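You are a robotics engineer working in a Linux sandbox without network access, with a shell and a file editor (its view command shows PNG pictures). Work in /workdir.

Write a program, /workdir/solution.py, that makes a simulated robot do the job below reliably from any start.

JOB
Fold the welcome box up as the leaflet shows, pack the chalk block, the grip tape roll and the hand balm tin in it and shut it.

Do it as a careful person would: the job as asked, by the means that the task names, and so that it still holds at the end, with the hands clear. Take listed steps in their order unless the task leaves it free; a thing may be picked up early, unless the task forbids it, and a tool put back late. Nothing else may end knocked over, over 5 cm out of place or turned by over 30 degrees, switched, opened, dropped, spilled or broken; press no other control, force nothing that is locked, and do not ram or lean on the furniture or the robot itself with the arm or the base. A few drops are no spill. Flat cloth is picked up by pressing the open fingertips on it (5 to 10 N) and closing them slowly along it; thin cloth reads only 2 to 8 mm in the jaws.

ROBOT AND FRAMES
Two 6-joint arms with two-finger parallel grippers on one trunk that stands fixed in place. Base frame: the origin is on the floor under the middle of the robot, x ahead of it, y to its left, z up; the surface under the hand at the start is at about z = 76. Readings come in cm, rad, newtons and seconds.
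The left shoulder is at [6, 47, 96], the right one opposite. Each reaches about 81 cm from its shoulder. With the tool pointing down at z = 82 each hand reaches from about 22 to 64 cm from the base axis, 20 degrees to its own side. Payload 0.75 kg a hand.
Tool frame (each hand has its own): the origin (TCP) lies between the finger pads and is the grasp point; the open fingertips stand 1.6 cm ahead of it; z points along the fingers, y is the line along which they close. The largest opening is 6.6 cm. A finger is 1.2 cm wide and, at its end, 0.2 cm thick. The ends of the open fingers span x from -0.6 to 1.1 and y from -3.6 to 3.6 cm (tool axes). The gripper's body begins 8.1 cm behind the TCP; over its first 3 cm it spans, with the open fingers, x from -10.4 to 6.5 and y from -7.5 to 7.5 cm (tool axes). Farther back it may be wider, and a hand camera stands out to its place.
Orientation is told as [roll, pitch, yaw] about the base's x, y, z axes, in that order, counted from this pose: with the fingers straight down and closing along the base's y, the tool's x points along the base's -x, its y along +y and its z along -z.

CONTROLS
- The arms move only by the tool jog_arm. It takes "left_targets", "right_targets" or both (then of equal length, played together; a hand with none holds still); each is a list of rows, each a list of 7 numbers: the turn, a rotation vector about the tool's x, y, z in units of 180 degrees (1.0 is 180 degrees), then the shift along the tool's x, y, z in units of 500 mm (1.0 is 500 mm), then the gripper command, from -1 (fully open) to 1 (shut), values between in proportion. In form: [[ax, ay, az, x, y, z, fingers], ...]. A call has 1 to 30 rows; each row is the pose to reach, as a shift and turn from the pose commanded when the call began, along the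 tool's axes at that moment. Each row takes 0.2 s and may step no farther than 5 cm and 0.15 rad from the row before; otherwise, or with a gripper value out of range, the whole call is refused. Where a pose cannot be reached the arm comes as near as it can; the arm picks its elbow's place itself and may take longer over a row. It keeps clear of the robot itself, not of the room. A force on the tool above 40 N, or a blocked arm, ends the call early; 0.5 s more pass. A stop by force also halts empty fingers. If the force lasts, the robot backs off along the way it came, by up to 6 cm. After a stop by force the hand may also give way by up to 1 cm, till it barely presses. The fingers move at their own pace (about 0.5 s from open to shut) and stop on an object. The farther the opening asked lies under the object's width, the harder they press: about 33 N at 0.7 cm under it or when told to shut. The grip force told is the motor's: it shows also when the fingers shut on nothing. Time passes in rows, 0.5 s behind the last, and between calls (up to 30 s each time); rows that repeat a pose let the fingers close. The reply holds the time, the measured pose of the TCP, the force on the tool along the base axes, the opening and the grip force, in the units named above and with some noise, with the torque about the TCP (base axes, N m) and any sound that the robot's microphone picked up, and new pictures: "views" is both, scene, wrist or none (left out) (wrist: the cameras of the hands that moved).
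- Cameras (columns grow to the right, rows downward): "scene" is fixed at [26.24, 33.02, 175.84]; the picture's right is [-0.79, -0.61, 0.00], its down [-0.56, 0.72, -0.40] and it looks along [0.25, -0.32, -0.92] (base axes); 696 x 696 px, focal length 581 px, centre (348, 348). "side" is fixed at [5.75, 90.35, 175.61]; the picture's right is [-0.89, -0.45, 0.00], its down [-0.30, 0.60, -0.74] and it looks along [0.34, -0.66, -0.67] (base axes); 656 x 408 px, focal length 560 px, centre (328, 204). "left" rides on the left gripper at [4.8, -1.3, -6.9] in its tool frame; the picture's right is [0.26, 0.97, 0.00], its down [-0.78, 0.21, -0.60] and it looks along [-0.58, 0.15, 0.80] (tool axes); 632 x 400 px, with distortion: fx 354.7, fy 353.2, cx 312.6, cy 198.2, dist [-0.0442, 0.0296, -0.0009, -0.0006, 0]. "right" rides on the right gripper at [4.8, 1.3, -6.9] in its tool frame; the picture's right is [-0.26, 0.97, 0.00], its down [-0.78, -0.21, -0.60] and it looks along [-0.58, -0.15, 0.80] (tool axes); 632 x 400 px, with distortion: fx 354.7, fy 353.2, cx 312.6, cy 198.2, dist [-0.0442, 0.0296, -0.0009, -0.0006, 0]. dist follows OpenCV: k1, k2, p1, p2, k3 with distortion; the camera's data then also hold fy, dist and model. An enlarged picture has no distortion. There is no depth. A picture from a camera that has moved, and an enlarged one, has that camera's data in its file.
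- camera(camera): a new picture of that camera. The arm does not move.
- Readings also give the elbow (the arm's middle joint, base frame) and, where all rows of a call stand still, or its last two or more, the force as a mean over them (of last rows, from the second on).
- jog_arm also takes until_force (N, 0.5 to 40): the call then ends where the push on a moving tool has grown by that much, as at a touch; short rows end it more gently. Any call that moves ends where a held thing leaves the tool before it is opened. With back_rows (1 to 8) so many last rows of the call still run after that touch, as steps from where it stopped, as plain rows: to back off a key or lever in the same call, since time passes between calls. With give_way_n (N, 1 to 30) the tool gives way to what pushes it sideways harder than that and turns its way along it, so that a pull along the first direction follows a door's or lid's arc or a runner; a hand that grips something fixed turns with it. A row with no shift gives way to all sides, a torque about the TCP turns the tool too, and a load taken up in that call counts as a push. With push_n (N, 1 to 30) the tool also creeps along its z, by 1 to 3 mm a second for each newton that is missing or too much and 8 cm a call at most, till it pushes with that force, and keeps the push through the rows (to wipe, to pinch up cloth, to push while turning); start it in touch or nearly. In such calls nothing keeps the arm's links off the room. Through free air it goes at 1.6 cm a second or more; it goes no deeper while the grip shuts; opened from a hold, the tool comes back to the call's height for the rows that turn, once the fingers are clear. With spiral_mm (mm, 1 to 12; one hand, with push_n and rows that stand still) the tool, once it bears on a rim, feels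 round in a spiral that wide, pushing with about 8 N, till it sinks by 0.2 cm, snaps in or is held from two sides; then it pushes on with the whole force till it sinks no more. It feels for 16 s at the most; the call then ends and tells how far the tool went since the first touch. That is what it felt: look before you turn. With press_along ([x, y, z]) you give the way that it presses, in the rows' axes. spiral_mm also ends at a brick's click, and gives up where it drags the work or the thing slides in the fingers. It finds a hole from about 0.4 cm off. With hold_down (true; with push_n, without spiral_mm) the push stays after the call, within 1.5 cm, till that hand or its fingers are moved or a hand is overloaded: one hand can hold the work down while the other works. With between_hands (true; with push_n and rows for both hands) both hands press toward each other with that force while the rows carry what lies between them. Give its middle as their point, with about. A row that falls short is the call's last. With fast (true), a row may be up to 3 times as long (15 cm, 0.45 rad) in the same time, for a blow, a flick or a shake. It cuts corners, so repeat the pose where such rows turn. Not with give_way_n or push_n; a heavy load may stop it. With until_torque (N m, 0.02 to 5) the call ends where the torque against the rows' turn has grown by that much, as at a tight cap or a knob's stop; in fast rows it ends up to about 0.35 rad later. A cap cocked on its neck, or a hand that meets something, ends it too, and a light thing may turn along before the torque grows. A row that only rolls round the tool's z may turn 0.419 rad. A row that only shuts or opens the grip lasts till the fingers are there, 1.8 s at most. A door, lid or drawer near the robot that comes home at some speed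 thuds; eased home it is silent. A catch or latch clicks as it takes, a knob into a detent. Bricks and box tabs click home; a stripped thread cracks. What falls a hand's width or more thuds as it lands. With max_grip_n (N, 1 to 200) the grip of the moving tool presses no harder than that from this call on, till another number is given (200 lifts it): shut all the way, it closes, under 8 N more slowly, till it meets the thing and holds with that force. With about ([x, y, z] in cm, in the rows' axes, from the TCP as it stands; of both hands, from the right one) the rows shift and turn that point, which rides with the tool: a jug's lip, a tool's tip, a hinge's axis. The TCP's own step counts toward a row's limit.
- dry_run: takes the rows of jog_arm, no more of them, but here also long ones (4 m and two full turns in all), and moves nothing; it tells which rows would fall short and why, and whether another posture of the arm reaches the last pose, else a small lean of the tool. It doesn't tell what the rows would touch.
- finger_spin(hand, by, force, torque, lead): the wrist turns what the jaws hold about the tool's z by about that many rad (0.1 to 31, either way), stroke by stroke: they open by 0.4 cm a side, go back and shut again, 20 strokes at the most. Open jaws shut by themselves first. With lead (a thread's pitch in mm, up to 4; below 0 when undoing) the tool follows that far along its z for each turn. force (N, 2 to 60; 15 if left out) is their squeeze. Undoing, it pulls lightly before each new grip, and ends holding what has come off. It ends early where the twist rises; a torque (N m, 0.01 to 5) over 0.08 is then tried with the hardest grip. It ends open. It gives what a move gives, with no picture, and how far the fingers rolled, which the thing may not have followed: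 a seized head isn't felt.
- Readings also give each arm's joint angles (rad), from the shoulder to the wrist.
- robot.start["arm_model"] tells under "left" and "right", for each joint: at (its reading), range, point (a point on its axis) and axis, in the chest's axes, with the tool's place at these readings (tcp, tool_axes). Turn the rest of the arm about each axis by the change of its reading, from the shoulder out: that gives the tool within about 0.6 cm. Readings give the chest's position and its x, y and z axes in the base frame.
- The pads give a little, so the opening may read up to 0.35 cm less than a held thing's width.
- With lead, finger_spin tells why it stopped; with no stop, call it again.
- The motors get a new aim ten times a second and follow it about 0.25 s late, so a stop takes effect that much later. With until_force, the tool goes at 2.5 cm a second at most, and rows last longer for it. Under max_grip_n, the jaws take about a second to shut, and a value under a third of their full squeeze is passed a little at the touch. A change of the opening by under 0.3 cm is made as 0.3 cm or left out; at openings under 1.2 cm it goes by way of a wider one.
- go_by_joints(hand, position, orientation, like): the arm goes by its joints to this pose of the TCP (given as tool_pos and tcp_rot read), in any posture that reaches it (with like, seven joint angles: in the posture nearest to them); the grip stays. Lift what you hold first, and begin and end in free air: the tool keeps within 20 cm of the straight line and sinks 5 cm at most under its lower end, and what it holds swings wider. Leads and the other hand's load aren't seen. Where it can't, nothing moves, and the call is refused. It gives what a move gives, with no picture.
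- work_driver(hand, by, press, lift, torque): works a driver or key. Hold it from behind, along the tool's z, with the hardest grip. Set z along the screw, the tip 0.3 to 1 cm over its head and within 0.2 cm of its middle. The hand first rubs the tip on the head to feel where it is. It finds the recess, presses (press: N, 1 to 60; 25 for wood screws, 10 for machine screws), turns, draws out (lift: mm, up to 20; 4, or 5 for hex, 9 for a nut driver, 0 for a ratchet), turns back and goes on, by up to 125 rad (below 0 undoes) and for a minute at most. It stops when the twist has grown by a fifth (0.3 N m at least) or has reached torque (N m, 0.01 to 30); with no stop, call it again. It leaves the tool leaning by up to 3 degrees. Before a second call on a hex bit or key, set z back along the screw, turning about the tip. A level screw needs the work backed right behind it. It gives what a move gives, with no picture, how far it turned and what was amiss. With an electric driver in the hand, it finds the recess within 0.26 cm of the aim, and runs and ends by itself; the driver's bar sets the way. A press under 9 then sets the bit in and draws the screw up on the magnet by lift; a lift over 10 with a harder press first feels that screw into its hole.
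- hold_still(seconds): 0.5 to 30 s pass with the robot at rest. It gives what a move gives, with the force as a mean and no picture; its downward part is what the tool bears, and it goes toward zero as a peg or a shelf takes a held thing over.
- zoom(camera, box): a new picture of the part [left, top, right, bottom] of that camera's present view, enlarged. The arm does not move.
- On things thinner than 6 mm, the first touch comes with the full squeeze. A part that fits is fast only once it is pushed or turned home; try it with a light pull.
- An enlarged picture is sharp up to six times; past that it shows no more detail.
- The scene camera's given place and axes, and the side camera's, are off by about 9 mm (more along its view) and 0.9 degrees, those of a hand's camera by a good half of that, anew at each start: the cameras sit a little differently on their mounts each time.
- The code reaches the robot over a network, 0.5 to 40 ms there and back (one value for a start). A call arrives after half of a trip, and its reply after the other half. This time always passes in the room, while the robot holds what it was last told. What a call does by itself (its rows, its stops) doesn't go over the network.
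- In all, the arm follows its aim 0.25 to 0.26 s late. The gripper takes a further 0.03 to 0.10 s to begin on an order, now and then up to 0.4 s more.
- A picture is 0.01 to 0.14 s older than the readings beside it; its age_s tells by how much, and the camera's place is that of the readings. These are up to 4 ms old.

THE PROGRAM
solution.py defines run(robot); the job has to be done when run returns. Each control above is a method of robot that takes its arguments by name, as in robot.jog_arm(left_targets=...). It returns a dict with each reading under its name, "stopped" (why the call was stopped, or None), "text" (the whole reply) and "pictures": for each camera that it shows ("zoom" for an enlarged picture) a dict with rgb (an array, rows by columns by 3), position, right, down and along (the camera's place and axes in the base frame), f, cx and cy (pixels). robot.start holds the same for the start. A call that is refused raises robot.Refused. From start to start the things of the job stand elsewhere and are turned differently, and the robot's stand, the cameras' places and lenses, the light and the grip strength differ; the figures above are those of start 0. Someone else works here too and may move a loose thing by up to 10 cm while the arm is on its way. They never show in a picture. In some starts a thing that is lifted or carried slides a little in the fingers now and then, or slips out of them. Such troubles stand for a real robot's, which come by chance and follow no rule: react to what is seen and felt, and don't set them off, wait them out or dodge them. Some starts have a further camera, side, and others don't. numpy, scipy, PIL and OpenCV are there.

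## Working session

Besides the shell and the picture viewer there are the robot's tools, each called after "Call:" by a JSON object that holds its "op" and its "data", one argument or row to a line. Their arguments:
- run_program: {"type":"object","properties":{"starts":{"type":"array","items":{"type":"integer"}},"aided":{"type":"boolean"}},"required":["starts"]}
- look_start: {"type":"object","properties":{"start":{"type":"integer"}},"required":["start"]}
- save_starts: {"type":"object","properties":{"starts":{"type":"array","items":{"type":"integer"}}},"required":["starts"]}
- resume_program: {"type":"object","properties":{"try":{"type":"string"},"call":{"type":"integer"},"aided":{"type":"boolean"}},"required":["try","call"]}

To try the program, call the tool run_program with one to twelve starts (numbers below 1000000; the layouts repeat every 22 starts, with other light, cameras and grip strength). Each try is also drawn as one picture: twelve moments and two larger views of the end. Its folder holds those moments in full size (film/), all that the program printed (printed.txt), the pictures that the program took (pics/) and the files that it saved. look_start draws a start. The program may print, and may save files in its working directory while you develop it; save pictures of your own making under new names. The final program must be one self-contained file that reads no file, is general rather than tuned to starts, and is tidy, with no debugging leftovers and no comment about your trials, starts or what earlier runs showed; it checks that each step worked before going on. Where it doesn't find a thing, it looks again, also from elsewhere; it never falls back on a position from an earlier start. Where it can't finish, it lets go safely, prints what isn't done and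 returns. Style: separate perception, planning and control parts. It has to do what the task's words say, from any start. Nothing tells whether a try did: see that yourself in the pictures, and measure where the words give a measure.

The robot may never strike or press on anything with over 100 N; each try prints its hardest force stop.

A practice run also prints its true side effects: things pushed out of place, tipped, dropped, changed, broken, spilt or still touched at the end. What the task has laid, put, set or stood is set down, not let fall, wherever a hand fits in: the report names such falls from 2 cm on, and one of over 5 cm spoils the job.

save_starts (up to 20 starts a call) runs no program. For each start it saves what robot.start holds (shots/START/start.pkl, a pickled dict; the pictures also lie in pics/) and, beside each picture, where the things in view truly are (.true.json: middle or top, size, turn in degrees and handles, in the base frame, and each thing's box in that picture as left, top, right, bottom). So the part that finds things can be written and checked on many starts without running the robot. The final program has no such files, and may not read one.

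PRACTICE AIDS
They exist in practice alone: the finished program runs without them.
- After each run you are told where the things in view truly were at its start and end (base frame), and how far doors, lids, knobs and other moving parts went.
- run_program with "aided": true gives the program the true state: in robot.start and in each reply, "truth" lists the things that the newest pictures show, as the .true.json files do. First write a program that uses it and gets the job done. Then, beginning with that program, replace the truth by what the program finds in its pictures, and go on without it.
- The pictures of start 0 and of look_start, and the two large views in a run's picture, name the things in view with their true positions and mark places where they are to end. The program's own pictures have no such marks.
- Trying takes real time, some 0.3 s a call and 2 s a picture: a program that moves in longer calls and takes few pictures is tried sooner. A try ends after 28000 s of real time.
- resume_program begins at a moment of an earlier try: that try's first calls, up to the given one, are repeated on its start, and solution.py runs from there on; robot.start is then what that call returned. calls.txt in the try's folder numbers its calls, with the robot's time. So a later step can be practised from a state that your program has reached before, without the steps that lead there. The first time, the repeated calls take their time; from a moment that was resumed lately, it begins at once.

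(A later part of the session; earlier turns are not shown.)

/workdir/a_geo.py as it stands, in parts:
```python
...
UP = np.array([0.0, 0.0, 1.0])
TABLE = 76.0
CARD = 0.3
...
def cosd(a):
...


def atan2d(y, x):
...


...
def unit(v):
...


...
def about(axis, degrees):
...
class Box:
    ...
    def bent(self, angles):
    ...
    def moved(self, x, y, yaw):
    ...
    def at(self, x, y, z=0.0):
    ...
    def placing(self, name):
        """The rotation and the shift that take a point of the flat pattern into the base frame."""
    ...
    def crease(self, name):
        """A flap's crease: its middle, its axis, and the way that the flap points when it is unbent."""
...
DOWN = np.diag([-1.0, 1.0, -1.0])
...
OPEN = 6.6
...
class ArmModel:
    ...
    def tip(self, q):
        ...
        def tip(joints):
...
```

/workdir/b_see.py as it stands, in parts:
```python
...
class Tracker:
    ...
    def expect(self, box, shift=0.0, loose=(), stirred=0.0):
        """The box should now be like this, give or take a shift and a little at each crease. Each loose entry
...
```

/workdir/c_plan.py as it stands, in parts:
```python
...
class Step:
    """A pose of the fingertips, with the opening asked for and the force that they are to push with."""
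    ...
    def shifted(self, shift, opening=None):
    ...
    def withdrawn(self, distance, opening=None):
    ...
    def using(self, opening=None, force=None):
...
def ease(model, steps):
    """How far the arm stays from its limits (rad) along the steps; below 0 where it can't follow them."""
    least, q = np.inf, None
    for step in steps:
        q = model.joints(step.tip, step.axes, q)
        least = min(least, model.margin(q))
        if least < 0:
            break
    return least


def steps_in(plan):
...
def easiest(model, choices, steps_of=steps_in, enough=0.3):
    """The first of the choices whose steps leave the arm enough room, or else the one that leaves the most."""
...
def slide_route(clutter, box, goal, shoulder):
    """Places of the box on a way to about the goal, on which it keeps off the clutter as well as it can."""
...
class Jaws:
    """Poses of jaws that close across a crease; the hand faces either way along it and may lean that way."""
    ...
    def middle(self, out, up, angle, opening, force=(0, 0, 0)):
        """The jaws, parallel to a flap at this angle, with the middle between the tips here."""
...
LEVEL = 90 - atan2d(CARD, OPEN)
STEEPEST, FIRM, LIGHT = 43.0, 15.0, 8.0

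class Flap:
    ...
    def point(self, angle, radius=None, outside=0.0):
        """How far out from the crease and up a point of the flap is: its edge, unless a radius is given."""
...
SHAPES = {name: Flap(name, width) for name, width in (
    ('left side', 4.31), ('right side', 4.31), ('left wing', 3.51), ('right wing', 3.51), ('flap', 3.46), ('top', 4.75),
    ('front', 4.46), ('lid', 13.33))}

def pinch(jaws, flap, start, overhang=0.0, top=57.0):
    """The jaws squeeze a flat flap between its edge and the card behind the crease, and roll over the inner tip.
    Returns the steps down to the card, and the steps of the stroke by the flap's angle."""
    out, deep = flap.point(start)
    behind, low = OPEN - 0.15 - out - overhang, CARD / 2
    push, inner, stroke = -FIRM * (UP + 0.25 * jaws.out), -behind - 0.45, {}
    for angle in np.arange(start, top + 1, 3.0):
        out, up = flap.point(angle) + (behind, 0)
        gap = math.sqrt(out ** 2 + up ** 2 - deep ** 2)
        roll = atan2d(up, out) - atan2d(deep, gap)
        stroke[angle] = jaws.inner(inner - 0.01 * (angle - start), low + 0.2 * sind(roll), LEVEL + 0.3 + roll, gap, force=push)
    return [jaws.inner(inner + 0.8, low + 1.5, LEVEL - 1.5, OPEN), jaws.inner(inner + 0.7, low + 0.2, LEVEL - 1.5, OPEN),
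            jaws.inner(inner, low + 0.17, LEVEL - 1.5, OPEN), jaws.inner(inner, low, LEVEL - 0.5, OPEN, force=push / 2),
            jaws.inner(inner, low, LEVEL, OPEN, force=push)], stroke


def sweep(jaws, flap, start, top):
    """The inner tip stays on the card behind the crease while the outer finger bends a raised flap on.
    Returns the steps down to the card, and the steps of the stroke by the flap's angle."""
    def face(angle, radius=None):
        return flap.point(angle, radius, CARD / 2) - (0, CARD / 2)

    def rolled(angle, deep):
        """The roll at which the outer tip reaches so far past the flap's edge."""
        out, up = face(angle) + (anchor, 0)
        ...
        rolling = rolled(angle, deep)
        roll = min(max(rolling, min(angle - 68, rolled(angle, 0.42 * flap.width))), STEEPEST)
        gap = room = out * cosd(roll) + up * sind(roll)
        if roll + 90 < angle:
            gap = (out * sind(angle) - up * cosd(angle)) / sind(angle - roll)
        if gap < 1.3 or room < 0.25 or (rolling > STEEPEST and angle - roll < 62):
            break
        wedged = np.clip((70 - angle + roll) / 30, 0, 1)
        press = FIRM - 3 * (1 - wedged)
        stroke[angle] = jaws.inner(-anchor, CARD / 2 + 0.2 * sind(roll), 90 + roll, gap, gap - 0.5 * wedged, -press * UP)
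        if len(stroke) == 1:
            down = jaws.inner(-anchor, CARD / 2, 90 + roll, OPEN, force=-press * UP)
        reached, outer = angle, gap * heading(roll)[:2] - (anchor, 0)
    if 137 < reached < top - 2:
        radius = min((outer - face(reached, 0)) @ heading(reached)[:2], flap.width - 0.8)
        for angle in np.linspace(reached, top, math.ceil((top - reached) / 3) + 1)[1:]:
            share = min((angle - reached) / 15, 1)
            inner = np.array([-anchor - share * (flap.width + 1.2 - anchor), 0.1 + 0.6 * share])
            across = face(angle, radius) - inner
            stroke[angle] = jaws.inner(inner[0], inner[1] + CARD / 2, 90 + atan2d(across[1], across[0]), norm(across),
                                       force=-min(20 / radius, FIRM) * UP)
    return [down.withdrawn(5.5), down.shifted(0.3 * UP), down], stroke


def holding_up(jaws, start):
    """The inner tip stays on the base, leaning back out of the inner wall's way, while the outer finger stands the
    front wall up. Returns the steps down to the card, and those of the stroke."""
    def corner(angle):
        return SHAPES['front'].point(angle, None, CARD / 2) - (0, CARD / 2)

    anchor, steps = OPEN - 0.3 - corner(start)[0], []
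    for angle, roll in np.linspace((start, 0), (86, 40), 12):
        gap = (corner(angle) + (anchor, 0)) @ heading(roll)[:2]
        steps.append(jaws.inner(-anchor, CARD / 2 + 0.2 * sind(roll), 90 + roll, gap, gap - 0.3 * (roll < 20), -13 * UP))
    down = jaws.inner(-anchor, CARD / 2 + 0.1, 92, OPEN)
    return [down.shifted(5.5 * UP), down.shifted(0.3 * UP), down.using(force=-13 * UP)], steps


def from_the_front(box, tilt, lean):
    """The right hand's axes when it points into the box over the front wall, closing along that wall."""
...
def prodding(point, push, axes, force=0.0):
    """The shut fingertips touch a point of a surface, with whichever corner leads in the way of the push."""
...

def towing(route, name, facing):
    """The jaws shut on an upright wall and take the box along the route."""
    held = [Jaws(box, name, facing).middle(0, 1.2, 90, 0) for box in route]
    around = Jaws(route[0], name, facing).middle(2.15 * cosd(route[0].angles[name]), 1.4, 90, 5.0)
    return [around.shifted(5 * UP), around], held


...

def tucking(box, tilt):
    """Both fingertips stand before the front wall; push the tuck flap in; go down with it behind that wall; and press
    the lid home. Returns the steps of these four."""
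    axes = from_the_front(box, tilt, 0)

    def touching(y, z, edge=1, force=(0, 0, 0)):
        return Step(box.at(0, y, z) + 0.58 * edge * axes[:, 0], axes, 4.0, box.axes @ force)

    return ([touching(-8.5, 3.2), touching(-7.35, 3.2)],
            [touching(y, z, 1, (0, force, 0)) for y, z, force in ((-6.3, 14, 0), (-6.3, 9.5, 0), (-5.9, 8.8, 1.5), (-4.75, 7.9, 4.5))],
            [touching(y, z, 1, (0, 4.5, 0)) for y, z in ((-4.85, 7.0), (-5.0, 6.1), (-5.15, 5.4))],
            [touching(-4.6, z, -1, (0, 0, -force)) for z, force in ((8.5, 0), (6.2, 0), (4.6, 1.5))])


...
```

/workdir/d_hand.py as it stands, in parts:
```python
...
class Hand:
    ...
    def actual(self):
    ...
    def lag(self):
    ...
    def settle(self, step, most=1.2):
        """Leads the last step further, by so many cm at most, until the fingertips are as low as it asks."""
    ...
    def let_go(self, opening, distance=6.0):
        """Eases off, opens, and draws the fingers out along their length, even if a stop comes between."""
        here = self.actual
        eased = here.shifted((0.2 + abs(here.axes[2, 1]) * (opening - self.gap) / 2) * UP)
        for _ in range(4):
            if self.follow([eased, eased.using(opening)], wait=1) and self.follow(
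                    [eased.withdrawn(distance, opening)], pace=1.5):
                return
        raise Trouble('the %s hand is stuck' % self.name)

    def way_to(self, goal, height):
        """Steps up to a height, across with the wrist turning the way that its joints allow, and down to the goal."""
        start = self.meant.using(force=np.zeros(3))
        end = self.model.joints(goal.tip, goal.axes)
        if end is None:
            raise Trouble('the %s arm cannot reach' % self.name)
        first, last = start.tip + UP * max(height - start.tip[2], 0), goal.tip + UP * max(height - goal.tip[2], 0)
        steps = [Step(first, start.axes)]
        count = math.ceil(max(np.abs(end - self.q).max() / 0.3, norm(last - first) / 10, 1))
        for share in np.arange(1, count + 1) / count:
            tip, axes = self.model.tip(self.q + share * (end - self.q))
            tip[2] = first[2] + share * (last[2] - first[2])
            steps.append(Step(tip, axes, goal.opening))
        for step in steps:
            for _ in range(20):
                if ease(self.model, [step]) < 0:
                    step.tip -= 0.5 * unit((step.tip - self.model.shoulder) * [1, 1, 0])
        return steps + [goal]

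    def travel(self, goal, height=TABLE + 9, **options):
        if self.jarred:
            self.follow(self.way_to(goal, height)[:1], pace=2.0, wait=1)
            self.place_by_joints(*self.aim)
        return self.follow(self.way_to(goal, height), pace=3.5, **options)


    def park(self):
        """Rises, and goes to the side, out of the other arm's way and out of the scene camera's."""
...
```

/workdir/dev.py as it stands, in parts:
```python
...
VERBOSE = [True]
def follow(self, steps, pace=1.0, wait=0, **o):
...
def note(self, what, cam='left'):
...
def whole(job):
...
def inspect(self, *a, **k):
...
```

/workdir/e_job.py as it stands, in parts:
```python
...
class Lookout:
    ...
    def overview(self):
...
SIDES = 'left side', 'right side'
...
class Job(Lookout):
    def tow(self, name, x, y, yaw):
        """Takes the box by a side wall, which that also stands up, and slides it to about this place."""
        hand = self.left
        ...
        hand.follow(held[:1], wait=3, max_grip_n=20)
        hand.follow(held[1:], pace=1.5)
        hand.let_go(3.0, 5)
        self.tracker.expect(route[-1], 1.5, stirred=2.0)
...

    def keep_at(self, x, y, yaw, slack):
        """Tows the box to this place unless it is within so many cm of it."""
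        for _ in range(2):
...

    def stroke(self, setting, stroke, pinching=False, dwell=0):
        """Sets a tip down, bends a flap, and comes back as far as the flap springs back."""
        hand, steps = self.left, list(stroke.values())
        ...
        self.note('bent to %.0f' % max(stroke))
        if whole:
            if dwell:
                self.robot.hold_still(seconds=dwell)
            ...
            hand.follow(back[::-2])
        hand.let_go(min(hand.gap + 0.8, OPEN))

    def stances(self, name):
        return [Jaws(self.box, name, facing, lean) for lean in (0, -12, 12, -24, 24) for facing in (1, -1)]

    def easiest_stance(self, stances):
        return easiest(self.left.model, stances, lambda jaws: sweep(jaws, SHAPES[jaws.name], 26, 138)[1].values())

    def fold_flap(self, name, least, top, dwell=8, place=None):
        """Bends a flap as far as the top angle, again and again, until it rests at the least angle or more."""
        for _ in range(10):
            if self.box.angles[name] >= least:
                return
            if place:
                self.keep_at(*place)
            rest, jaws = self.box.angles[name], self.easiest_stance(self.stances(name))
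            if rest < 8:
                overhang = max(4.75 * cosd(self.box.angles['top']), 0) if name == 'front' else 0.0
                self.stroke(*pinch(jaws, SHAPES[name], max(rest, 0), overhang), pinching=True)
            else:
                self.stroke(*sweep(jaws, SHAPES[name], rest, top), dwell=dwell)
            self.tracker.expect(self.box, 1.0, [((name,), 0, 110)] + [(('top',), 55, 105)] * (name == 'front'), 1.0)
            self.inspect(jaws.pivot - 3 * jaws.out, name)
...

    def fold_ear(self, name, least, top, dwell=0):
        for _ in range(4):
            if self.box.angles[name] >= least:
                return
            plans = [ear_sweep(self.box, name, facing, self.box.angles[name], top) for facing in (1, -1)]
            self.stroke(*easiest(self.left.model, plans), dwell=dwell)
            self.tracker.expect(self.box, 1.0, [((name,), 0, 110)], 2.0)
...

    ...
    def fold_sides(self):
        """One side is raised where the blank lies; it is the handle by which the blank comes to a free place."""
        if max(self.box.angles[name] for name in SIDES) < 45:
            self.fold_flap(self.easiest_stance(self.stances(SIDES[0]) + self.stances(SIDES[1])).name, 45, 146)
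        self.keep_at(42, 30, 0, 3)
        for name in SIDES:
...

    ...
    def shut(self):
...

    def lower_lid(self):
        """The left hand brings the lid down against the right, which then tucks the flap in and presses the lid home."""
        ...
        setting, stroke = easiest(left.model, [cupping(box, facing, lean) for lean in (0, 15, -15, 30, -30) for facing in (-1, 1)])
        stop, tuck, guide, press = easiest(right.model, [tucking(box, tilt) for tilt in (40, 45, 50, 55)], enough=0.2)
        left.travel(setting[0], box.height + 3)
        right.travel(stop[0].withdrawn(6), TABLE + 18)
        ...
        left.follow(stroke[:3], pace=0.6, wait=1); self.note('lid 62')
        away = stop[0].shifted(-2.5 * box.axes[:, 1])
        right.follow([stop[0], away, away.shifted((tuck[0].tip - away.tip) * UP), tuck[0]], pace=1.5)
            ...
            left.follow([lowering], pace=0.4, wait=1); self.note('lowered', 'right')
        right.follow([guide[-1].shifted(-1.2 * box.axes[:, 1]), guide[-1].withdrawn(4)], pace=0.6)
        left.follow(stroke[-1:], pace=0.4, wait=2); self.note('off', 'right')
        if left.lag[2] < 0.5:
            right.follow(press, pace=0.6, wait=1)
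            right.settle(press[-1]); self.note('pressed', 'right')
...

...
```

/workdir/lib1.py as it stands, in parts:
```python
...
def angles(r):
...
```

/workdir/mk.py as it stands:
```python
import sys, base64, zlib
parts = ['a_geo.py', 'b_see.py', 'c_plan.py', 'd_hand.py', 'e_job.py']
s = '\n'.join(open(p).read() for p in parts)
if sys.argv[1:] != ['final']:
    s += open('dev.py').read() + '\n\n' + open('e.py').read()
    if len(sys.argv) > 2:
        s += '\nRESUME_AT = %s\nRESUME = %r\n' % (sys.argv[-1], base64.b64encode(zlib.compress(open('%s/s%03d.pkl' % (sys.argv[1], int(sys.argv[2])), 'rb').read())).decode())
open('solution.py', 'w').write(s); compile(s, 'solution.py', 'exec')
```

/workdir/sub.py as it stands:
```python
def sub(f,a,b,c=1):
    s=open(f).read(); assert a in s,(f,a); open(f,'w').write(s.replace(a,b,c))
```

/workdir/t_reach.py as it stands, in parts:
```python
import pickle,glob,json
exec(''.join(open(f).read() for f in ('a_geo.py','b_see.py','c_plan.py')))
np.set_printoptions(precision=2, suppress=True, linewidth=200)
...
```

```bash
cd /workdir && mkdir -p old/v069 && cp a_geo.py b_see.py c_plan.py d_hand.py e_job.py dev.py old/v069/ && cat > /tmp/p.py <<'EOF'
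from sub import sub
# planning
sub('c_plan.py','STEEPEST, FIRM, LIGHT = 43.0, 15.0, 8.0','STEEPEST, FIRM, LIGHT = 43.0, 15.0, 11.0')
sub('c_plan.py','''def pinch(jaws, flap, start, overhang=0.0, top=57.0):
    """The jaws squeeze a flat flap between its edge and the card behind the crease, and roll over the inner tip.
    Returns the steps down to the card, and the steps of the stroke by the flap's angle."""
    out, deep = flap.point(start)
    behind, low = OPEN - 0.15 - out - overhang, CARD / 2
    push, inner, stroke = -FIRM * (UP + 0.25 * jaws.out), -behind - 0.45, {}
    for angle in np.arange(start, top + 1, 3.0):''','''def firmness(jaws, shoulder):
    """How hard the inner tip presses (N): less where the arm stretches out in the stroke, since its friction then
    adds to the force at which the robot stops."""
    return FIRM - (FIRM - LIGHT) * np.clip(0.5 - jaws.out @ unit((jaws.pivot - shoulder) * [1, 1, 0]), 0, 1)


def pinch(jaws, flap, start, overhang=0.0, firm=FIRM, dip=0.0):
    """The jaws squeeze a flat flap between its edge and the card behind the crease, and roll over the inner tip;
    the outer tip may dip by some degrees. Returns the steps down to the card, and those of the stroke by the flap's angle."""
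    out, deep = flap.point(start)
    behind, low, level = OPEN - 0.15 - out - overhang, CARD / 2, LEVEL - dip
    push, inner, stroke = -firm * (UP + 0.25 * jaws.out), -behind - 0.45, {}
    for angle in np.arange(start, 58, 3.0):''')
sub('c_plan.py','LEVEL + 0.3 + roll, gap, force=push)','level + 0.3 + roll, gap, force=push)')
sub('c_plan.py','''    return [jaws.inner(inner + 0.8, low + 1.5, LEVEL - 1.5, OPEN), jaws.inner(inner + 0.7, low + 0.2, LEVEL - 1.5, OPEN),
            jaws.inner(inner, low + 0.17, LEVEL - 1.5, OPEN), jaws.inner(inner, low, LEVEL - 0.5, OPEN, force=push / 2),
            jaws.inner(inner, low, LEVEL, OPEN, force=push)], stroke''','''    return [jaws.inner(inner + 0.8, low + 1.5, level - 1.5, OPEN), jaws.inner(inner + 0.7, low + 0.2, level - 1.5, OPEN),
            jaws.inner(inner, low + 0.17, level - 1.5, OPEN), jaws.inner(inner, low, level - 0.5, OPEN, force=push / 2),
            jaws.inner(inner, low, level, OPEN, force=push)], stroke''')
sub('c_plan.py','def sweep(jaws, flap, start, top):','def sweep(jaws, flap, start, top, firm=FIRM):')
sub('c_plan.py','press = FIRM - 3 * (1 - wedged)','press = firm * (0.8 + 0.2 * wedged)')
sub('c_plan.py','force=-min(20 / radius, FIRM) * UP)','force=-min(20 / radius, firm) * UP)')
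sub('c_plan.py','gap - 0.3 * (roll < 20), -13 * UP))','gap - 0.3 * (roll < 20), -LIGHT * UP))')
sub('c_plan.py','down.using(force=-13 * UP)], steps','down.using(force=-LIGHT * UP)], steps')
sub('c_plan.py','''def towing(route, name, facing):''','''def dragging(route, shoulder):
    """Shut fingertips press on the base and draw the blank along the route. Returns the steps down, and those along."""
    axes = about(UP, atan2d(*(route[0].origin - shoulder)[1::-1])) @ about([0, 1, 0], -20) @ DOWN
    along = [prodding(box.at(0, 0, CARD), -UP, axes, LIGHT) for box in route]
    return [along[0].shifted(3 * UP), along[0].shifted(0.3 * UP)], along


def towing(route, name, facing):''')
sub('c_plan.py','''def tucking(box, tilt):
    """Both fingertips stand before the front wall; push the tuck flap in; go down with it behind that wall; and press
    the lid home. Returns the steps of these four."""
    axes = from_the_front(box, tilt, 0)
''','''def lowered(box, lag):
    """The box with its lid as far down as the third step of the cupping holds it, if the fingertips lag by so much."""
    outer = -box.bent({'back': 90, 'lid': 62}).placing('lid')[0][:, 2]
    return box.bent({'back': 90, 'lid': 62 - math.degrees(lag @ outer / 5.5)})


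def tucking(box, tilt, lever):
    """Both fingertips stand before the front wall; push the tuck flap in, about a lever's length from its crease; go down
    with it behind that wall; and press the lid home. Returns the steps of these four."""
    axes = from_the_front(box, tilt, 0)
    _, out, high = (box.crease('flap')[0] - box.origin) @ box.axes - (0, lever + 0.15, 0)
''')
sub('c_plan.py','''            [touching(y, z, 1, (0, force, 0)) for y, z, force in ((-6.3, 14, 0), (-6.3, 9.5, 0), (-5.9, 8.8, 1.5), (-4.75, 7.9, 4.5))],
            [touching(y, z, 1, (0, 4.5, 0)) for y, z in ((-4.85, 7.0), (-5.0, 6.1), (-5.15, 5.4))],''','''            [touching(y, z, 1, (0, force, 0)) for y, z, force in (
                (out, 14, 0), (out, high - 1.0, 0), (out + 0.5, min(high - 1.7, 8.5), 1.5), (-4.9, 9.25 - lever, 4))],
            [touching(y, z, 1, (0, 4, 0)) for y, z in ((-4.95, 8.4 - lever), (-5.05, 7.6 - lever), (-5.1, 5.2))],''')
# hand
sub('d_hand.py','''                    [eased.withdrawn(distance, opening)], pace=1.5):''','''                    [self.within_reach(eased.withdrawn(distance, opening))], pace=1.5):''')
sub('d_hand.py','''        for step in steps:
            for _ in range(20):
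                if ease(self.model, [step]) < 0:
                    step.tip -= 0.5 * unit((step.tip - self.model.shoulder) * [1, 1, 0])
        return steps + [goal]

    def travel(self, goal, height=TABLE + 9, **options):
''','''        return [self.within_reach(step) for step in steps] + [goal]

    def travel(self, goal, height=TABLE + 9, **options):
        height = max(height, TABLE + 24) if self.parked else height
''')
sub('d_hand.py','''    def way_to(self, goal, height):''','''    def within_reach(self, step):
        """The step, drawn towards the shoulder by up to 10 cm if the arm needs that."""
        for _ in range(20):
            if ease(self.model, [step]) < 0:
                step = step.shifted(-0.5 * unit((step.tip - self.model.shoulder) * [1, 1, 0]))
        return step

    def way_to(self, goal, height):''')
sub('d_hand.py','''pace=3.5, **options)


    def park''','''pace=3.5, **options)

    def park''')
# job
sub('e_job.py','''    def keep_at(self''','''    def drag_nearer(self):
        hand, box = self.left, self.box
        nearer = box.origin + 8 * unit((hand.model.shoulder - box.origin) * [1, 1, 0])
        route = [box] + slide_route(self.clutter, box, box.moved(*nearer[:2], box.yaw), hand.model.shoulder)
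        setting, along = dragging(route, hand.model.shoulder)
        hand.travel(setting[0], box.height + 5)
        hand.follow(setting[1:] + along, wait=1)
        hand.let_go(OPEN, 4)
        self.tracker.expect(route[-1], 3.0, stirred=1.0)
        self.inspect(self.box.at(0, 3))

    def keep_at(self''')
sub('e_job.py','''        """Sets a tip down, bends a flap, and comes back as far as the flap springs back."""''','''        """Sets a tip down, bends a flap, and comes back as far as the flap springs back; tells whether nothing stopped it."""''')
sub('e_job.py','''        if whole:
            if dwell:''','''        if whole and (hand.gap > 4 or not pinching):
            if dwell:''')
sub('e_job.py','''        hand.let_go(min(hand.gap + 0.8, OPEN))

    def stances(self, name):
        return [Jaws(self.box, name, facing, lean) for lean in (0, -12, 12, -24, 24) for facing in (1, -1)]

    def easiest_stance(self, stances):
        return easiest(self.left.model, stances, lambda jaws: sweep(jaws, SHAPES[jaws.name], 26, 138)[1].values())
''','''        hand.let_go(min(hand.gap + 0.8, OPEN))
        return whole
''')
sub('e_job.py','''        for _ in range(10):
            if self.box.angles[name] >= least:
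                return
            if place:
                self.keep_at(*place)
            rest, jaws = self.box.angles[name], self.easiest_stance(self.stances(name))
            if rest < 8:
                overhang = max(4.75 * cosd(self.box.angles['top']), 0) if name == 'front' else 0.0
                self.stroke(*pinch(jaws, SHAPES[name], max(rest, 0), overhang), pinching=True)
            else:
                self.stroke(*sweep(jaws, SHAPES[name], rest, top), dwell=dwell)
''','''        model, stops = self.left.model, 0
        for dip in (0, 1, 0, 2, -0.7) * 2:
            if self.box.angles[name] >= least:
                return
            if place:
                self.keep_at(*place)
            rest = self.box.angles[name]
            jaws = easiest_stance(model, self.box, [name], rest < 8)
            firm = max(firmness(jaws, model.shoulder) - 2 * stops, 8)
            if rest < 8:
                overhang = max(4.75 * cosd(self.box.angles['top']), 0) if name == 'front' else 0.0
                stops += not self.stroke(*pinch(jaws, SHAPES[name], max(rest, 0), overhang, firm, dip), pinching=True)
            else:
                stops += not self.stroke(*sweep(jaws, SHAPES[name], rest, top, firm), dwell=dwell)
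''')
sub('c_plan.py','''def holding_up(jaws, start):''','''def stances(box, names, leans=(0, -12, 12, -24, 24)):
    return [Jaws(box, name, facing, lean) for lean in leans for name in names for facing in (1, -1)]


def sweeping(jaws):
    return sweep(jaws, SHAPES[jaws.name], 26, 138)[1].values()


def easiest_stance(model, box, names, pinching=False):
    """The jaws for one of these flaps. For a pinch they lean little, or the outer tip would meet the edge with a corner only."""
    if pinching:
        return easiest(model, stances(box, names, (0, 8, -8, 12, -12)),
                       lambda jaws: pinch(jaws, SHAPES[jaws.name], 0)[1].values(), 0.12)
    return easiest(model, stances(box, names), sweeping)


def holding_up(jaws, start):''')
sub('e_job.py','''        if max(self.box.angles[name] for name in SIDES) < 45:
            self.fold_flap(self.easiest_stance(self.stances(SIDES[0]) + self.stances(SIDES[1])).name, 45, 146)
''','''        model = self.left.model
        if max(self.box.angles[name] for name in SIDES) < 45:
            for _ in range(2):
                if max(ease(model, sweeping(jaws)) for jaws in stances(self.box, SIDES)) < 0.18:
                    self.drag_nearer()
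            self.fold_flap(easiest_stance(model, self.box, SIDES).name, 45, 146)
''')
sub('e_job.py','''        for _ in range(4):
            self.keep_at(41, 20, -12, 6)
            box = self.box
            self.lower_lid()
            self.tracker.expect(box.bent({'back': 87.5, 'lid': 92.5}), 0.8, [(('back',), 40, 90), (('lid',), 20, 97)], 2.0)''','''        for lever in (1.8, 2.2, 1.5, 2.4):
            self.keep_at(41, 20, -12, 6)
            box = self.box
            self.lower_lid(lever)
            self.tracker.expect(box.bent({'back': 87.5, 'lid': 92.5}), 0.8,
                                [(('back',), 40, 90), (('lid',), 20, 97), (('flap',), 15, 90)], 2.0)''')
sub('e_job.py','def lower_lid(self):','def lower_lid(self, lever):')
sub('e_job.py','''        stop, tuck, guide, press = easiest(right.model, [tucking(box, tilt) for tilt in (40, 45, 50, 55)], enough=0.2)
''','''        tilt = easiest(right.model, (40, 45, 50, 55), lambda tilt: steps_in(tucking(lowered(box, 0 * UP), tilt, lever)), 0.2)
        stop = tucking(box, tilt, lever)[0]
''')
sub('e_job.py','''        away = stop[0].shifted''','''        _, tuck, guide, press = tucking(lowered(box, left.lag), tilt, lever)
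        away = stop[0].shifted''')
sub('e_job.py','''        right.follow([guide[-1].shifted(-1.2 * box.axes[:, 1]), guide[-1].withdrawn(4)], pace=0.6)
        left.follow(stroke[-1:], pace=0.4, wait=2); self.note('off', 'right')
        if left.lag[2] < 0.5:
''','''        right.settle(guide[-1], 0.8); self.note('settled', 'right')
        tucked = right.actual.tip[2] < guide[-1].tip[2] + 0.7
        right.follow([guide[-1].shifted(-1.2 * box.axes[:, 1]), guide[-1].withdrawn(4)], pace=0.6)
        if tucked:
            left.follow(stroke[-1:], pace=0.4, wait=2); self.note('off', 'right')
''')
EOF
python3 /tmp/p.py && sed -n '/def lower_lid/,/def recover/p' e_job.py && sed -n '/^class Tracker/,$p' b_see.py
```

```text
    def lower_lid(self, lever):
        """The left hand brings the lid down against the right, which then tucks the flap in and presses the lid home."""
        left, right, box = self.left, self.right, self.box
        setting, stroke = easiest(left.model, [cupping(box, facing, lean) for lean in (0, 15, -15, 30, -30) for facing in (-1, 1)])
        tilt = easiest(right.model, (40, 45, 50, 55), lambda tilt: steps_in(tucking(lowered(box, 0 * UP), tilt, lever)), 0.2)
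        stop = tucking(box, tilt, lever)[0]
        left.travel(setting[0], box.height + 3)
        right.travel(stop[0].withdrawn(6), TABLE + 18)
        right.follow(stop, wait=1)
        left.follow(setting[1:], pace=1.5)
        left.follow(stroke[:3], pace=0.6, wait=1); self.note('lid 62')
        _, tuck, guide, press = tucking(lowered(box, left.lag), tilt, lever)
        away = stop[0].shifted(-2.5 * box.axes[:, 1])
        right.follow([stop[0], away, away.shifted((tuck[0].tip - away.tip) * UP), tuck[0]], pace=1.5)
        right.follow(tuck[1:], pace=0.4, wait=1); self.note('flap in', 'right')
        for guiding, lowering in zip(guide, stroke[3:]):
            right.follow([guiding], pace=0.4, wait=1)
            left.follow([lowering], pace=0.4, wait=1); self.note('lowered', 'right')
        right.settle(guide[-1], 0.8); self.note('settled', 'right')
        tucked = right.actual.tip[2] < guide[-1].tip[2] + 0.7
        right.follow([guide[-1].shifted(-1.2 * box.axes[:, 1]), guide[-1].withdrawn(4)], pace=0.6)
        if tucked:
            left.follow(stroke[-1:], pace=0.4, wait=2); self.note('off', 'right')
            right.follow(press, pace=0.6, wait=1)
            right.settle(press[-1]); self.note('pressed', 'right')
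            self.robot.hold_still(seconds=8)
        else:
            right.follow(stop[:1])
            left.follow(stroke[2::-1])
        left.let_go(OPEN, 12)
        right.follow([right.meant.shifted(3 * UP), press[0].withdrawn(8)])

    def recover(self):
class Tracker:
    """One estimate, with its covariance, of the cameras' and the arms' errors and of the box."""

    PARTS = {'left': slice(0, 18), 'right': slice(18, 36), 'scene': slice(36, 42)}
    POSE, ANGLES, SIZE = slice(42, 45), slice(45, 45 + len(FLAPS)), 45 + len(FLAPS)

    def __init__(self, models, box):
        self.models = models
        joints, mount = [0.03, 0.02, 0.02, 0.06, 0.04, 0.04], [0.45] * 3 + [0.007] * 3
        spread = (joints + [0.01, 0.01, 0.3, 0.005, 0.005, 1e-4] + mount + joints + [0.5, 0.5, 0.3, 0.005, 0.005, 0.01]
                  + mount + [0.9] * 3 + [0.015] * 3 + [2.0, 2.0, 4.0] + [0.05] * len(FLAPS))
        self.state, self.cover = self.holding(np.zeros(self.SIZE), box), np.diag(np.square(spread))
        self.support, self.strayed, self.loose, self.locked = {}, 0.0, [], ()

    @property
    def box(self):
        return self.box_of(self.state)

    def box_of(self, state):
        return Box(*state[self.POSE], dict(zip(FLAPS, state[self.ANGLES])))

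    def holding(self, state, box):
        return np.r_[state[:self.POSE.start], box.origin[:2], box.yaw, [box.angles[name] for name in FLAPS]]

    def doubt(self, name):
        i = self.ANGLES.start + FLAPS.index(name)
        return math.sqrt(self.cover[i, i])

    def expect(self, box, shift=0.0, loose=(), stirred=0.0):
        """The box should now be like this, give or take a shift and a little at each crease. Each loose entry
        names creases that bend together, and the least and the most that they may stand at."""
        self.state, self.strayed = self.holding(self.state, box), math.hypot(self.strayed, shift)
        self.loose += [entry for entry in loose if entry not in self.loose]
        unknown = [name for names, _, _ in loose for name in names]
        more = [10 if name in unknown else 0 if name in self.locked else stirred if box.angles[name] > 3 else stirred / 5
                for name in FLAPS]
        self.cover += np.diag(np.square([0.0] * self.POSE.start + [shift, shift, 3 * shift] + more))

    def lock(self, angles):
        """These creases are held fast from now on."""
        self.state, self.locked = self.holding(self.state, self.box.bent(angles)), tuple(angles)
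        for name in angles:
            i = self.ANGLES.start + FLAPS.index(name)
            self.cover[i], self.cover[:, i], self.cover[i, i] = 0, 0, 0.5 ** 2

    def view_of(self, camera, picture, reply=None):
        """A picture, ready for use, with the joints at which a hand's camera took it."""
        view = View(picture)
        view.camera, view.joints = camera, None
        if camera in self.models:
            view.joints = self.models[camera].picture_joints(picture, reply)
            view.hide_fingers(self.pose_of(view), self.models[camera].tool(view.joints), reply[camera + '_grip_width'])
        return view

    def pose_of(self, view, state=None):
        """Where the camera truly stood; a longer state ends with a wobble of this one picture."""
        state = self.state if state is None else state
        error = state[self.PARTS[view.camera]]
        if view.joints is None:
            place, axes = view.given[0] + error[:3], turn(error[3:]) @ view.given[1]
        else:
            place, axes = self.models[view.camera].camera(view.joints, error)
        wobble = state[self.SIZE:] if len(state) > self.SIZE else np.zeros(6)
        return place + wobble[:3], turn(wobble[3:]) @ axes

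    def slopes(self, view, state, names, points, normals):
        """How far each point moves along its normal in the picture for a change of each part of the state."""
        box, pose = self.box_of(state), self.pose_of(view, state)
        local = (points - pose[0]) @ pose[1]
        depth = np.maximum(local[:, 2:], 0.1)
        pull = np.c_[normals, -(normals * local[:, :2]).sum(1, keepdims=True) / depth] * view.focal[0] / depth
        pull = pull @ pose[1].T
        by_camera = -np.c_[pull, np.cross(points - pose[0], pull)]
        slopes = np.zeros((len(points), self.SIZE + 6))
        slopes[:, self.SIZE:] = by_camera
        for i in range(self.PARTS[view.camera].start, self.PARTS[view.camera].stop):
            place, axes = self.pose_of(view, state + 1e-4 * (np.arange(len(state)) == i))
            small = axes @ pose[1].T
            slopes[:, i] = by_camera @ np.r_[place - pose[0], small[2, 1], small[0, 2], small[1, 0]] / 1e-4
        slopes[:, self.POSE] = np.c_[pull[:, :2], np.radians(np.cross(points - box.origin, pull)[:, 2])]
        for i, flap in enumerate(FLAPS, self.ANGLES.start):
            carried = np.isin(names, carried_by([flap]))
            pivot, axis, _ = box.crease(flap)
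            slopes[carried, i] = np.radians(np.cross(points[carried] - pivot, pull[carried]) @ axis)
        return slopes

    def fit(self, view, guess, names, radii):
        """Draws the estimate, from a guess, onto these panels' borders, seeking them within ever fewer pixels."""
        prior, state = np.r_[guess[:self.SIZE], np.zeros(6)], np.r_[guess, np.zeros(6)][:self.SIZE + 6]
        prior[:self.POSE.start] = self.state[:self.POSE.start]
        cover = np.diag(np.r_[np.zeros(self.SIZE), [0.03 ** 2] * 3, [0.0015 ** 2] * 3])
        cover[:self.SIZE, :self.SIZE] = self.cover
        known = np.linalg.inv(cover)
        for i, widest in enumerate(radii):
            pose, box = self.pose_of(view, state), self.box_of(state)
            if i % 2 == 0:
                outline = Outline(view, pose, box, names)
            if not len(outline.names):
                return state, self.cover, {}
            points, pixels, normals = outline.drawn(view, pose, box)
            slopes = self.slopes(view, state, outline.names, points, normals)
            radius = np.minimum(3 + 3 * np.sqrt(((slopes @ cover) * slopes).sum(1)), widest)
            offsets, found = blue_ends(view, pixels, normals, radius)
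            scale, change = np.maximum(radius / 5, 0.7), np.zeros(len(state))
            for _ in range(5):
                weights = found / (4 * (scale ** 2 + (offsets - slopes @ change) ** 2))
                system = known + slopes.T @ (slopes * weights[:, None])
                change = np.linalg.solve(system, slopes.T @ (weights * offsets) - known @ (state - prior))
            state = state + change
        shown = (sample(view.hidden, np.stack([pixels - 4 * normals, pixels + 4 * normals], 1), 1) == 0).all(1)
        met = shown & found & (np.abs(offsets - slopes @ change) < 1.5)
        self.drawing = pixels, shown, met
        return state, np.linalg.inv(system)[:self.SIZE, :self.SIZE], {
            name: np.array([met[outline.names == name].sum(), shown[outline.names == name].sum()]) for name in PANELS}

    def observe(self, view):
        """Takes a picture in if the estimate can be made to explain it, loose creases included; tells whether."""
        guess, radii = self.state, (45, 32, 22, 14, 9, 6, 4, 3)
        if self.strayed > 0.7:
            turns = np.arange(-1, 1.01, 0.1) * 9 * self.strayed
            guess = self.holding(guess, TableMap(view, self.pose_of(view)).find(self.box, turns, self.strayed))
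        if self.loose:
            moving = carried_by([name for names, _, _ in self.loose for name in names])
            guess, radii = self.fit(view, guess, [name for name in PANELS if name not in moving], radii)[0], radii[4:]
            ranges = [np.arange(least, most + 1, 2.5 * len(self.loose) / len(names)) for names, least, most in self.loose]
            choices = [{name: angle for (names, _, _), angle in zip(self.loose, angles) for name in names}
                       for angles in itertools.product(*ranges)]
            box = self.box_of(guess)
            guess[:self.SIZE] = self.holding(guess, box.bent(likeliest_bend(view, self.pose_of(view, guess), box, choices)))
        state, cover, self.support = self.fit(view, guess, list(PANELS), radii)
        if not self.borne_out(PANELS, 30) or not all(self.borne_out(carried_by(names), 6) for names, _, _ in self.loose):
            return False
        self.state, self.cover, self.strayed, self.loose = state[:self.SIZE], cover, 0.0, []
        for hand, model in self.models.items():
            model.error = self.state[self.PARTS[hand]].copy()
        return True

    def borne_out(self, names, least):
        """Whether the last picture showed these panels' borders where the estimate has them."""
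        met, shown = sum((self.support.get(name, 0) for name in names), np.zeros(2))
        return met >= max(least, 0.55 * shown)
```

```bash
cd /workdir && cat > /tmp/p.py <<'EOF'
from sub import sub
sub('e_job.py','''            self.tracker.expect(box.bent({'back': 87.5, 'lid': 92.5}), 0.8,
                                [(('back',), 40, 90), (('lid',), 20, 97), (('flap',), 15, 90)], 2.0)''','''            self.tracker.expect(box.bent({'back': 87.5, 'lid': 92.5}), 0.8, [(('back',), 40, 90), (('lid',), 20, 97)], 2.0)''')
sub('e_job.py','''> 175:
                return
''','''> 175:
                return
            self.tracker.expect(self.box, 0.0, [(('flap',), 10, 90)])
            self.inspect(self.box.crease('flap')[0])
''')
sub('c_plan.py','''def tucking(box, tilt, lever):
    """Both fingertips stand before the front wall; push the tuck flap in, about a lever's length from its crease; go down
    with it behind that wall; and press the lid home. Returns the steps of these four."""
    axes = from_the_front(box, tilt, 0)
    _, out, high = (box.crease('flap')[0] - box.origin) @ box.axes - (0, lever + 0.15, 0)

    def touching(y, z, edge=1, force=(0, 0, 0)):
        return Step(box.at(0, y, z) + 0.58 * edge * axes[:, 0], axes, 4.0, box.axes @ force)

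    return ([touching(-8.5, 3.2), touching(-7.35, 3.2)],
            [touching(y, z, 1, (0, force, 0)) for y, z, force in (
                (out, 14, 0), (out, high - 1.0, 0), (out + 0.5, min(high - 1.7, 8.5), 1.5), (-4.9, 9.25 - lever, 4))],
            [touching(y, z, 1, (0, 4, 0)) for y, z in ((-4.95, 8.4 - lever), (-5.05, 7.6 - lever), (-5.1, 5.2))],
            [touching(-4.6, z, -1, (0, 0, -force)) for z, force in ((8.5, 0), (6.2, 0), (4.6, 1.5))])
''','''def touching(box, tilt, y, z, force=0.0, downward=False):
    """Both fingertips, side by side and pointing in over the front wall, push inwards or downwards at this place."""
    axes = from_the_front(box, tilt, 0)
    corner, way = (-0.58, -UP) if downward else (0.58, box.axes[:, 1])
    return Step(box.at(0, y, z) + corner * axes[:, 0], axes, 4.0, force * way)


def tucking(box, tilt, lever):
    """The fingertips push the tuck flap in, about a lever's length from its crease; go down with it behind the front
    wall; and press the lid home. Returns the steps of these three."""
    _, out, high = (box.crease('flap')[0] - box.origin) @ box.axes - (0, lever + 0.15, 0)
    tuck = (out, 14, 0), (out, high - 1.0, 0), (out + 0.5, min(high - 1.7, 8.5), 1.5), (-4.9, 9.25 - lever, 4)
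    guide = (-4.95, 8.4 - lever, 4), (-5.05, 7.6 - lever, 4), (-5.1, 5.2, 4)
    press = (-4.6, 8.5, 0, True), (-4.6, 6.2, 0, True), (-4.6, 4.6, 1.5, True)
    return [[touching(box, tilt, *point) for point in part] for part in (tuck, guide, press)]
''')
sub('e_job.py','''        stop = tucking(box, tilt, lever)[0]
''','''        stop = [touching(box, tilt, y, 3.2) for y in (-8.5, -7.35)]
''')
sub('e_job.py','_, tuck, guide, press = tucking','tuck, guide, press = tucking')
EOF
python3 /tmp/p.py && cat > e.py <<'EOF'
def trial(job):
    VERBOSE[0] = True
    job.shut(); overview(job)
EOF
python3 mk.py runs/067_start0 700
```

```text
(no output)
```

Call:
{"op": "resume_program", "data": {
  "try": "067_start0",
  "call": 700,
  "aided": true
}}

```text
start 0: the program ran to its end; ended at 1721 s after 47 calls; force stops 0; side effects: none; picture: runs/070_start0/film.png
truly, at the start (base frame, cm): welcome box middle [43.4, 12.1, 76.1], turned -54.0 degrees; chalk block middle [54.4, -19.2, 78.3], turned 165.0 degrees; welcome box inside top [43.6, 12.2, 76.3], turned -54.0 degrees; grip tape roll middle [45.9, -16.3, 78.1], turned 161.0 degrees; hand balm tin middle [37.3, -13.4, 78.1], turned 161.0 degrees; welcome box left front ear middle [29.4, 15.1, 76.1], turned to -0.0 degrees (shut 90.0, open 0.0); welcome box inner wall middle [31.9, 3.6, 76.1], turned to 0.0 degrees (shut 90.0, open 0.0); welcome box wall top middle [33.9, 5.1, 76.1], turned to 0.0 degrees (shut 90.0, open 0.0); goods board middle [45.9, -16.3, 76.4], turned 161.0 degrees; welcome box front wall middle [35.9, 6.6, 76.1], turned to -0.0 degrees (shut 90.0, open 0.0); welcome box right front ear middle [42.1, -2.3, 76.1], turned to -0.0 degrees (shut 90.0, open 0.0);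 welcome box left side middle [37.0, 20.8, 76.1], turned to 0.0 degrees (shut 90.0, open 0.0); table box left latch middle [58.7, -32.7, 87.9], turned to 148.0 degrees (shut 0.0, open 150.0); welcome box right side middle [49.8, 3.4, 76.1], turned to -0.0 degrees (shut 90.0, open 0.0); welcome box left back ear middle [44.5, 26.3, 76.1], turned to 0.0 degrees (shut 90.0, open 0.0); welcome box back wall middle [51.0, 17.6, 76.1], turned to -0.0 degrees (shut 90.0, open 0.0)
truly, at the end (base frame, cm): welcome box middle [40.8, 19.2, 76.1], turned -13.0 degrees; chalk block middle [41.1, 22.4, 77.7], turned -103.0 degrees; welcome box inside top [40.9, 19.4, 76.3], turned -13.0 degrees; grip tape roll middle [44.8, 17.3, 77.5], turned -158.0 degrees; hand balm tin middle [35.1, 19.6, 77.5], turned -155.0 degrees; welcome box lid middle [41.0, 19.9, 80.2], turned to 94.9 degrees (shut 90.0, open 0.0); welcome box back wall middle [42.4, 26.3, 78.3], turned to 87.2 degrees (shut 90.0, open 0.0); welcome box left back ear middle [36.3, 27.3, 78.3], turned to 89.3 degrees (shut 90.0, open 0.0); welcome box wall top middle [39.3, 12.6, 80.5], turned to 87.7 degrees (shut 90.0, open 0.0); welcome box left lid wing middle [33.0, 21.5, 78.6], turned to 90.8 degrees (shut 90.0, open 0.0); welcome box left side middle [32.4, 21.1, 78.3], turned to 89.6 degrees (shut 90.0, open 0.0); welcome box right lid wing middle [48.7, 18.0, 78.6], turned to 97.6 degrees (shut 90.0, open 0.0); welcome box right side middle [49.3, 17.3, 78.3], turned to 89.6 degrees (shut 90.0, open 0.0); welcome box lid flap middle [39.5, 13.3, 78.2], turned to 83.1 degrees (shut 90.0, open 0.0); welcome box inner wall middle [39.4, 12.9, 78.4], turned to 92.6 degrees (shut 90.0, open 0.0); welcome box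 front wall middle [39.3, 12.2, 78.3], turned to 89.4 degrees (shut 90.0, open 0.0)
truly, parts that move: welcome box left front ear turns from 90 (shut) to 0 (open) degrees: -0 at the start, -0 to 89.6 on the way, 89.5 at the end; welcome box inner wall turns from 90 (shut) to 0 (open) degrees: 0 at the start, 0 to 93.9 on the way, 92.6 at the end; welcome box wall top turns from 90 (shut) to 0 (open) degrees: 0 at the start, 0 to 87.7 on the way, 87.7 at the end; welcome box front wall turns from 90 (shut) to 0 (open) degrees: -0 at the start, -0 to 89.4 on the way, 89.4 at the end; welcome box right front ear turns from 90 (shut) to 0 (open) degrees: -0 at the start, -0 to -0 on the way, -0 at the end; welcome box left side turns from 90 (shut) to 0 (open) degrees: 0 at the start, 0 to 91.8 on the way, 89.6 at the end; table box left latch turns from 0 (shut) to 150 (open) degrees: 148 at the start, 148 to 148 on the way, 148 at the end; welcome box right side turns from 90 (shut) to 0 (open) degrees: -0 at the start, -0 to 89.6 on the way, 89.6 at the end
```

```bash
cd /workdir && cat > sh.sh <<'EOF'
#!/bin/bash
# sh.sh RUN_START : the shutting part of a log
awk '/STAGE shut|resume off/{f=1} f' runs/$1/log.txt | sed 's/ front=89 top=88 inner=92 / /; s/[lr]s=[0-9]* \?//g; s/[lr][fb]e=[0-9]* \?//g; s/inner=[0-9]* \?//; s/[lr]w=[0-9]* \?//g; s/top=[0-9]* \?//; s/front=[0-9]* \?//' | grep -v "${X:-zzz}" | cut -c1-${W:-130} | head -${N:-34}
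EOF
chmod +x sh.sh; ./sh.sh 070_start0
```

```text
resume off [0.1  0.03 0.  ] 1 {}
   704 l lag [ 0.17 -0.25  1.13] F [-3.5, 2.5, 21.9] w 4.9 gf 0.2
   705 l lag [ 0.79 -0.55  1.36] F [-2.4, 2.4, 20.6] w 1.15 gf 20.1
   706 l lag [ 0.57 -1.08  1.31] F [6.8, -13.3, 9.3] w 0.22 gf 20.4
   707 l lag [ 0.06 -0.17  0.11] F [4.1, -3.6, -6.5] w 3.02 gf 0.0
   708 l lag [ 0.03 -0.11 -0.02] F [-0.4, -0.5, -7.6] w 3.02 gf 0.2
710 t1643 see left ok [253 258] [ 41.5  19.1 -12.8] back=45 lid=22 flap=53 | true [40.8, 19.2] -13.0  flap=52 lid=21 top=85 back=4
   714 r lag [-0.11 -0.07  0.  ] F [-11.4, -15.9, 4.1] w 4.03 gf 0.0
   715 l lag [ 0.03  0.03 -0.05] F [2.3, 0.6, 5.1] w 6.19 gf 0.1
   716 l lag [-0.05  0.5  -0.48] F [-1.5, 4.1, 5.6] w 6.19 gf 0.1
717 note lid 62 [40.7, 19.2, 76.1] -13.0 0 back=91 lid=64 flap=52 
   718 r lag [-0.07 -0.16 -0.06] F [-12.7, -17.7, -0.7] w 4.03 gf 0.0
   719 r lag [-0.15  0.09  0.18] F [-13.8, -24.3, 3.1] w 4.03 gf 0.2
720 note flap in [40.7, 19.4, 76.1] -13.0 0 flap=107 back=85 lid=75 
   721 r lag [-0.22  0.24  0.34] F [-1.5, -4.0, 4.2] w 4.03 gf 0.1
   722 l lag [ 0.06  0.35 -0.26] F [0.0, 4.4, -4.5] w 6.19 gf 0.1
723 note lowered [40.8, 19.5, 76.1] -13.0 0 flap=109 back=85 lid=75 
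   724 r lag [-0.23  0.36  0.51] F [2.5, 3.5, 3.7] w 4.03 gf 0.0
   725 l lag [ 0.15  0.35 -0.24] F [4.1, 3.4, -4.2] w 6.19 gf 0.0
726 note lowered [40.9, 19.5, 76.1] -13.0 0 flap=113 back=85 lid=79 
   727 r lag [-0.11  0.29  0.36] F [1.7, 2.3, 4.8] w 4.03 gf 0.0
   728 l lag [ 0.23  0.42 -0.07] F [1.1, 4.9, -2.8] w 6.19 gf 0.0
729 note lowered [40.9, 19.5, 76.1] -13.0 0 flap=115 back=86 lid=82 
   730 r lag [-0.14  0.21  0.34] F [-1.6, -5.4, 5.3] w 4.03 gf 0.0
731 note settled [40.9, 19.5, 76.1] -13.0 0 flap=113 back=86 lid=82 
   732 r lag [0.06 0.05 0.33] F [10.2, 17.2, -5.9] w 4.03 gf 0.0
   733 l lag [ 0.18  0.14 -0.08] F [1.1, 1.9, -2.6] w 6.19 gf 0.0
734 note off [40.8, 19.3, 76.1] -13.0 0 back=87 lid=88 flap=90 
   735 r lag [-0.15 -0.05 -0.18] F [-1.4, -3.1, 4.3] w 4.03 gf 0.2
736 note pressed [40.9, 19.2, 76.1] -13.0 0 flap=86 back=88 lid=93 
   738 l lag [0.27 0.01 0.05] F [3.6, -1.0, -7.3] w 6.59 gf 0.1
   739 l lag [0.13 0.04 0.08] F [1.1, -1.5, -7.9] w 6.59 gf 0.1
   740 r lag [0.04 0.05 0.31] F [11.6, 17.7, -2.4] w 4.03 gf 0.0
744 t1716 see left ok [140 142] [ 41.6  19.1 -12.8] back=87 lid=90? flap=53 | true [40.8, 19.2] -13.0  lid=95 top=88 flap=83 inner
```

```bash
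cd /workdir && cat > /tmp/p.py <<'EOF'
from sub import sub
sub('c_plan.py','guide = (-4.95, 8.4 - lever, 4), (-5.05, 7.6 - lever, 4), (-5.1, 5.2, 4)','guide = (-5.0, 8.4 - lever, 3), (-5.15, 7.6 - lever, 3), (-5.2, 5.2, 3)')
sub('c_plan.py','''    around = Jaws(route[0], name, facing).middle(2.15 * cosd(route[0].angles[name]), 1.4, 90, 5.0)
''','''    out = SHAPES[name].point(route[0].angles[name])[0]
    around = Jaws(route[0], name, facing).middle(out / 2, 1.4, 90, min(out + 2.4, 5.4))
''')
sub('e_job.py','''        hand.follow(held[1:], pace=1.5)
        hand.let_go(3.0, 5)''','''        hand.follow(held[1:], pace=1.5)
        hand.let_go(2.4, 5)''')
EOF
python3 /tmp/p.py && cat > e.py <<'EOF'
def trial(job):
    VERBOSE[0] = True
    whole(job); overview(job)
EOF
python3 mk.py
```

```text
(no output)
```

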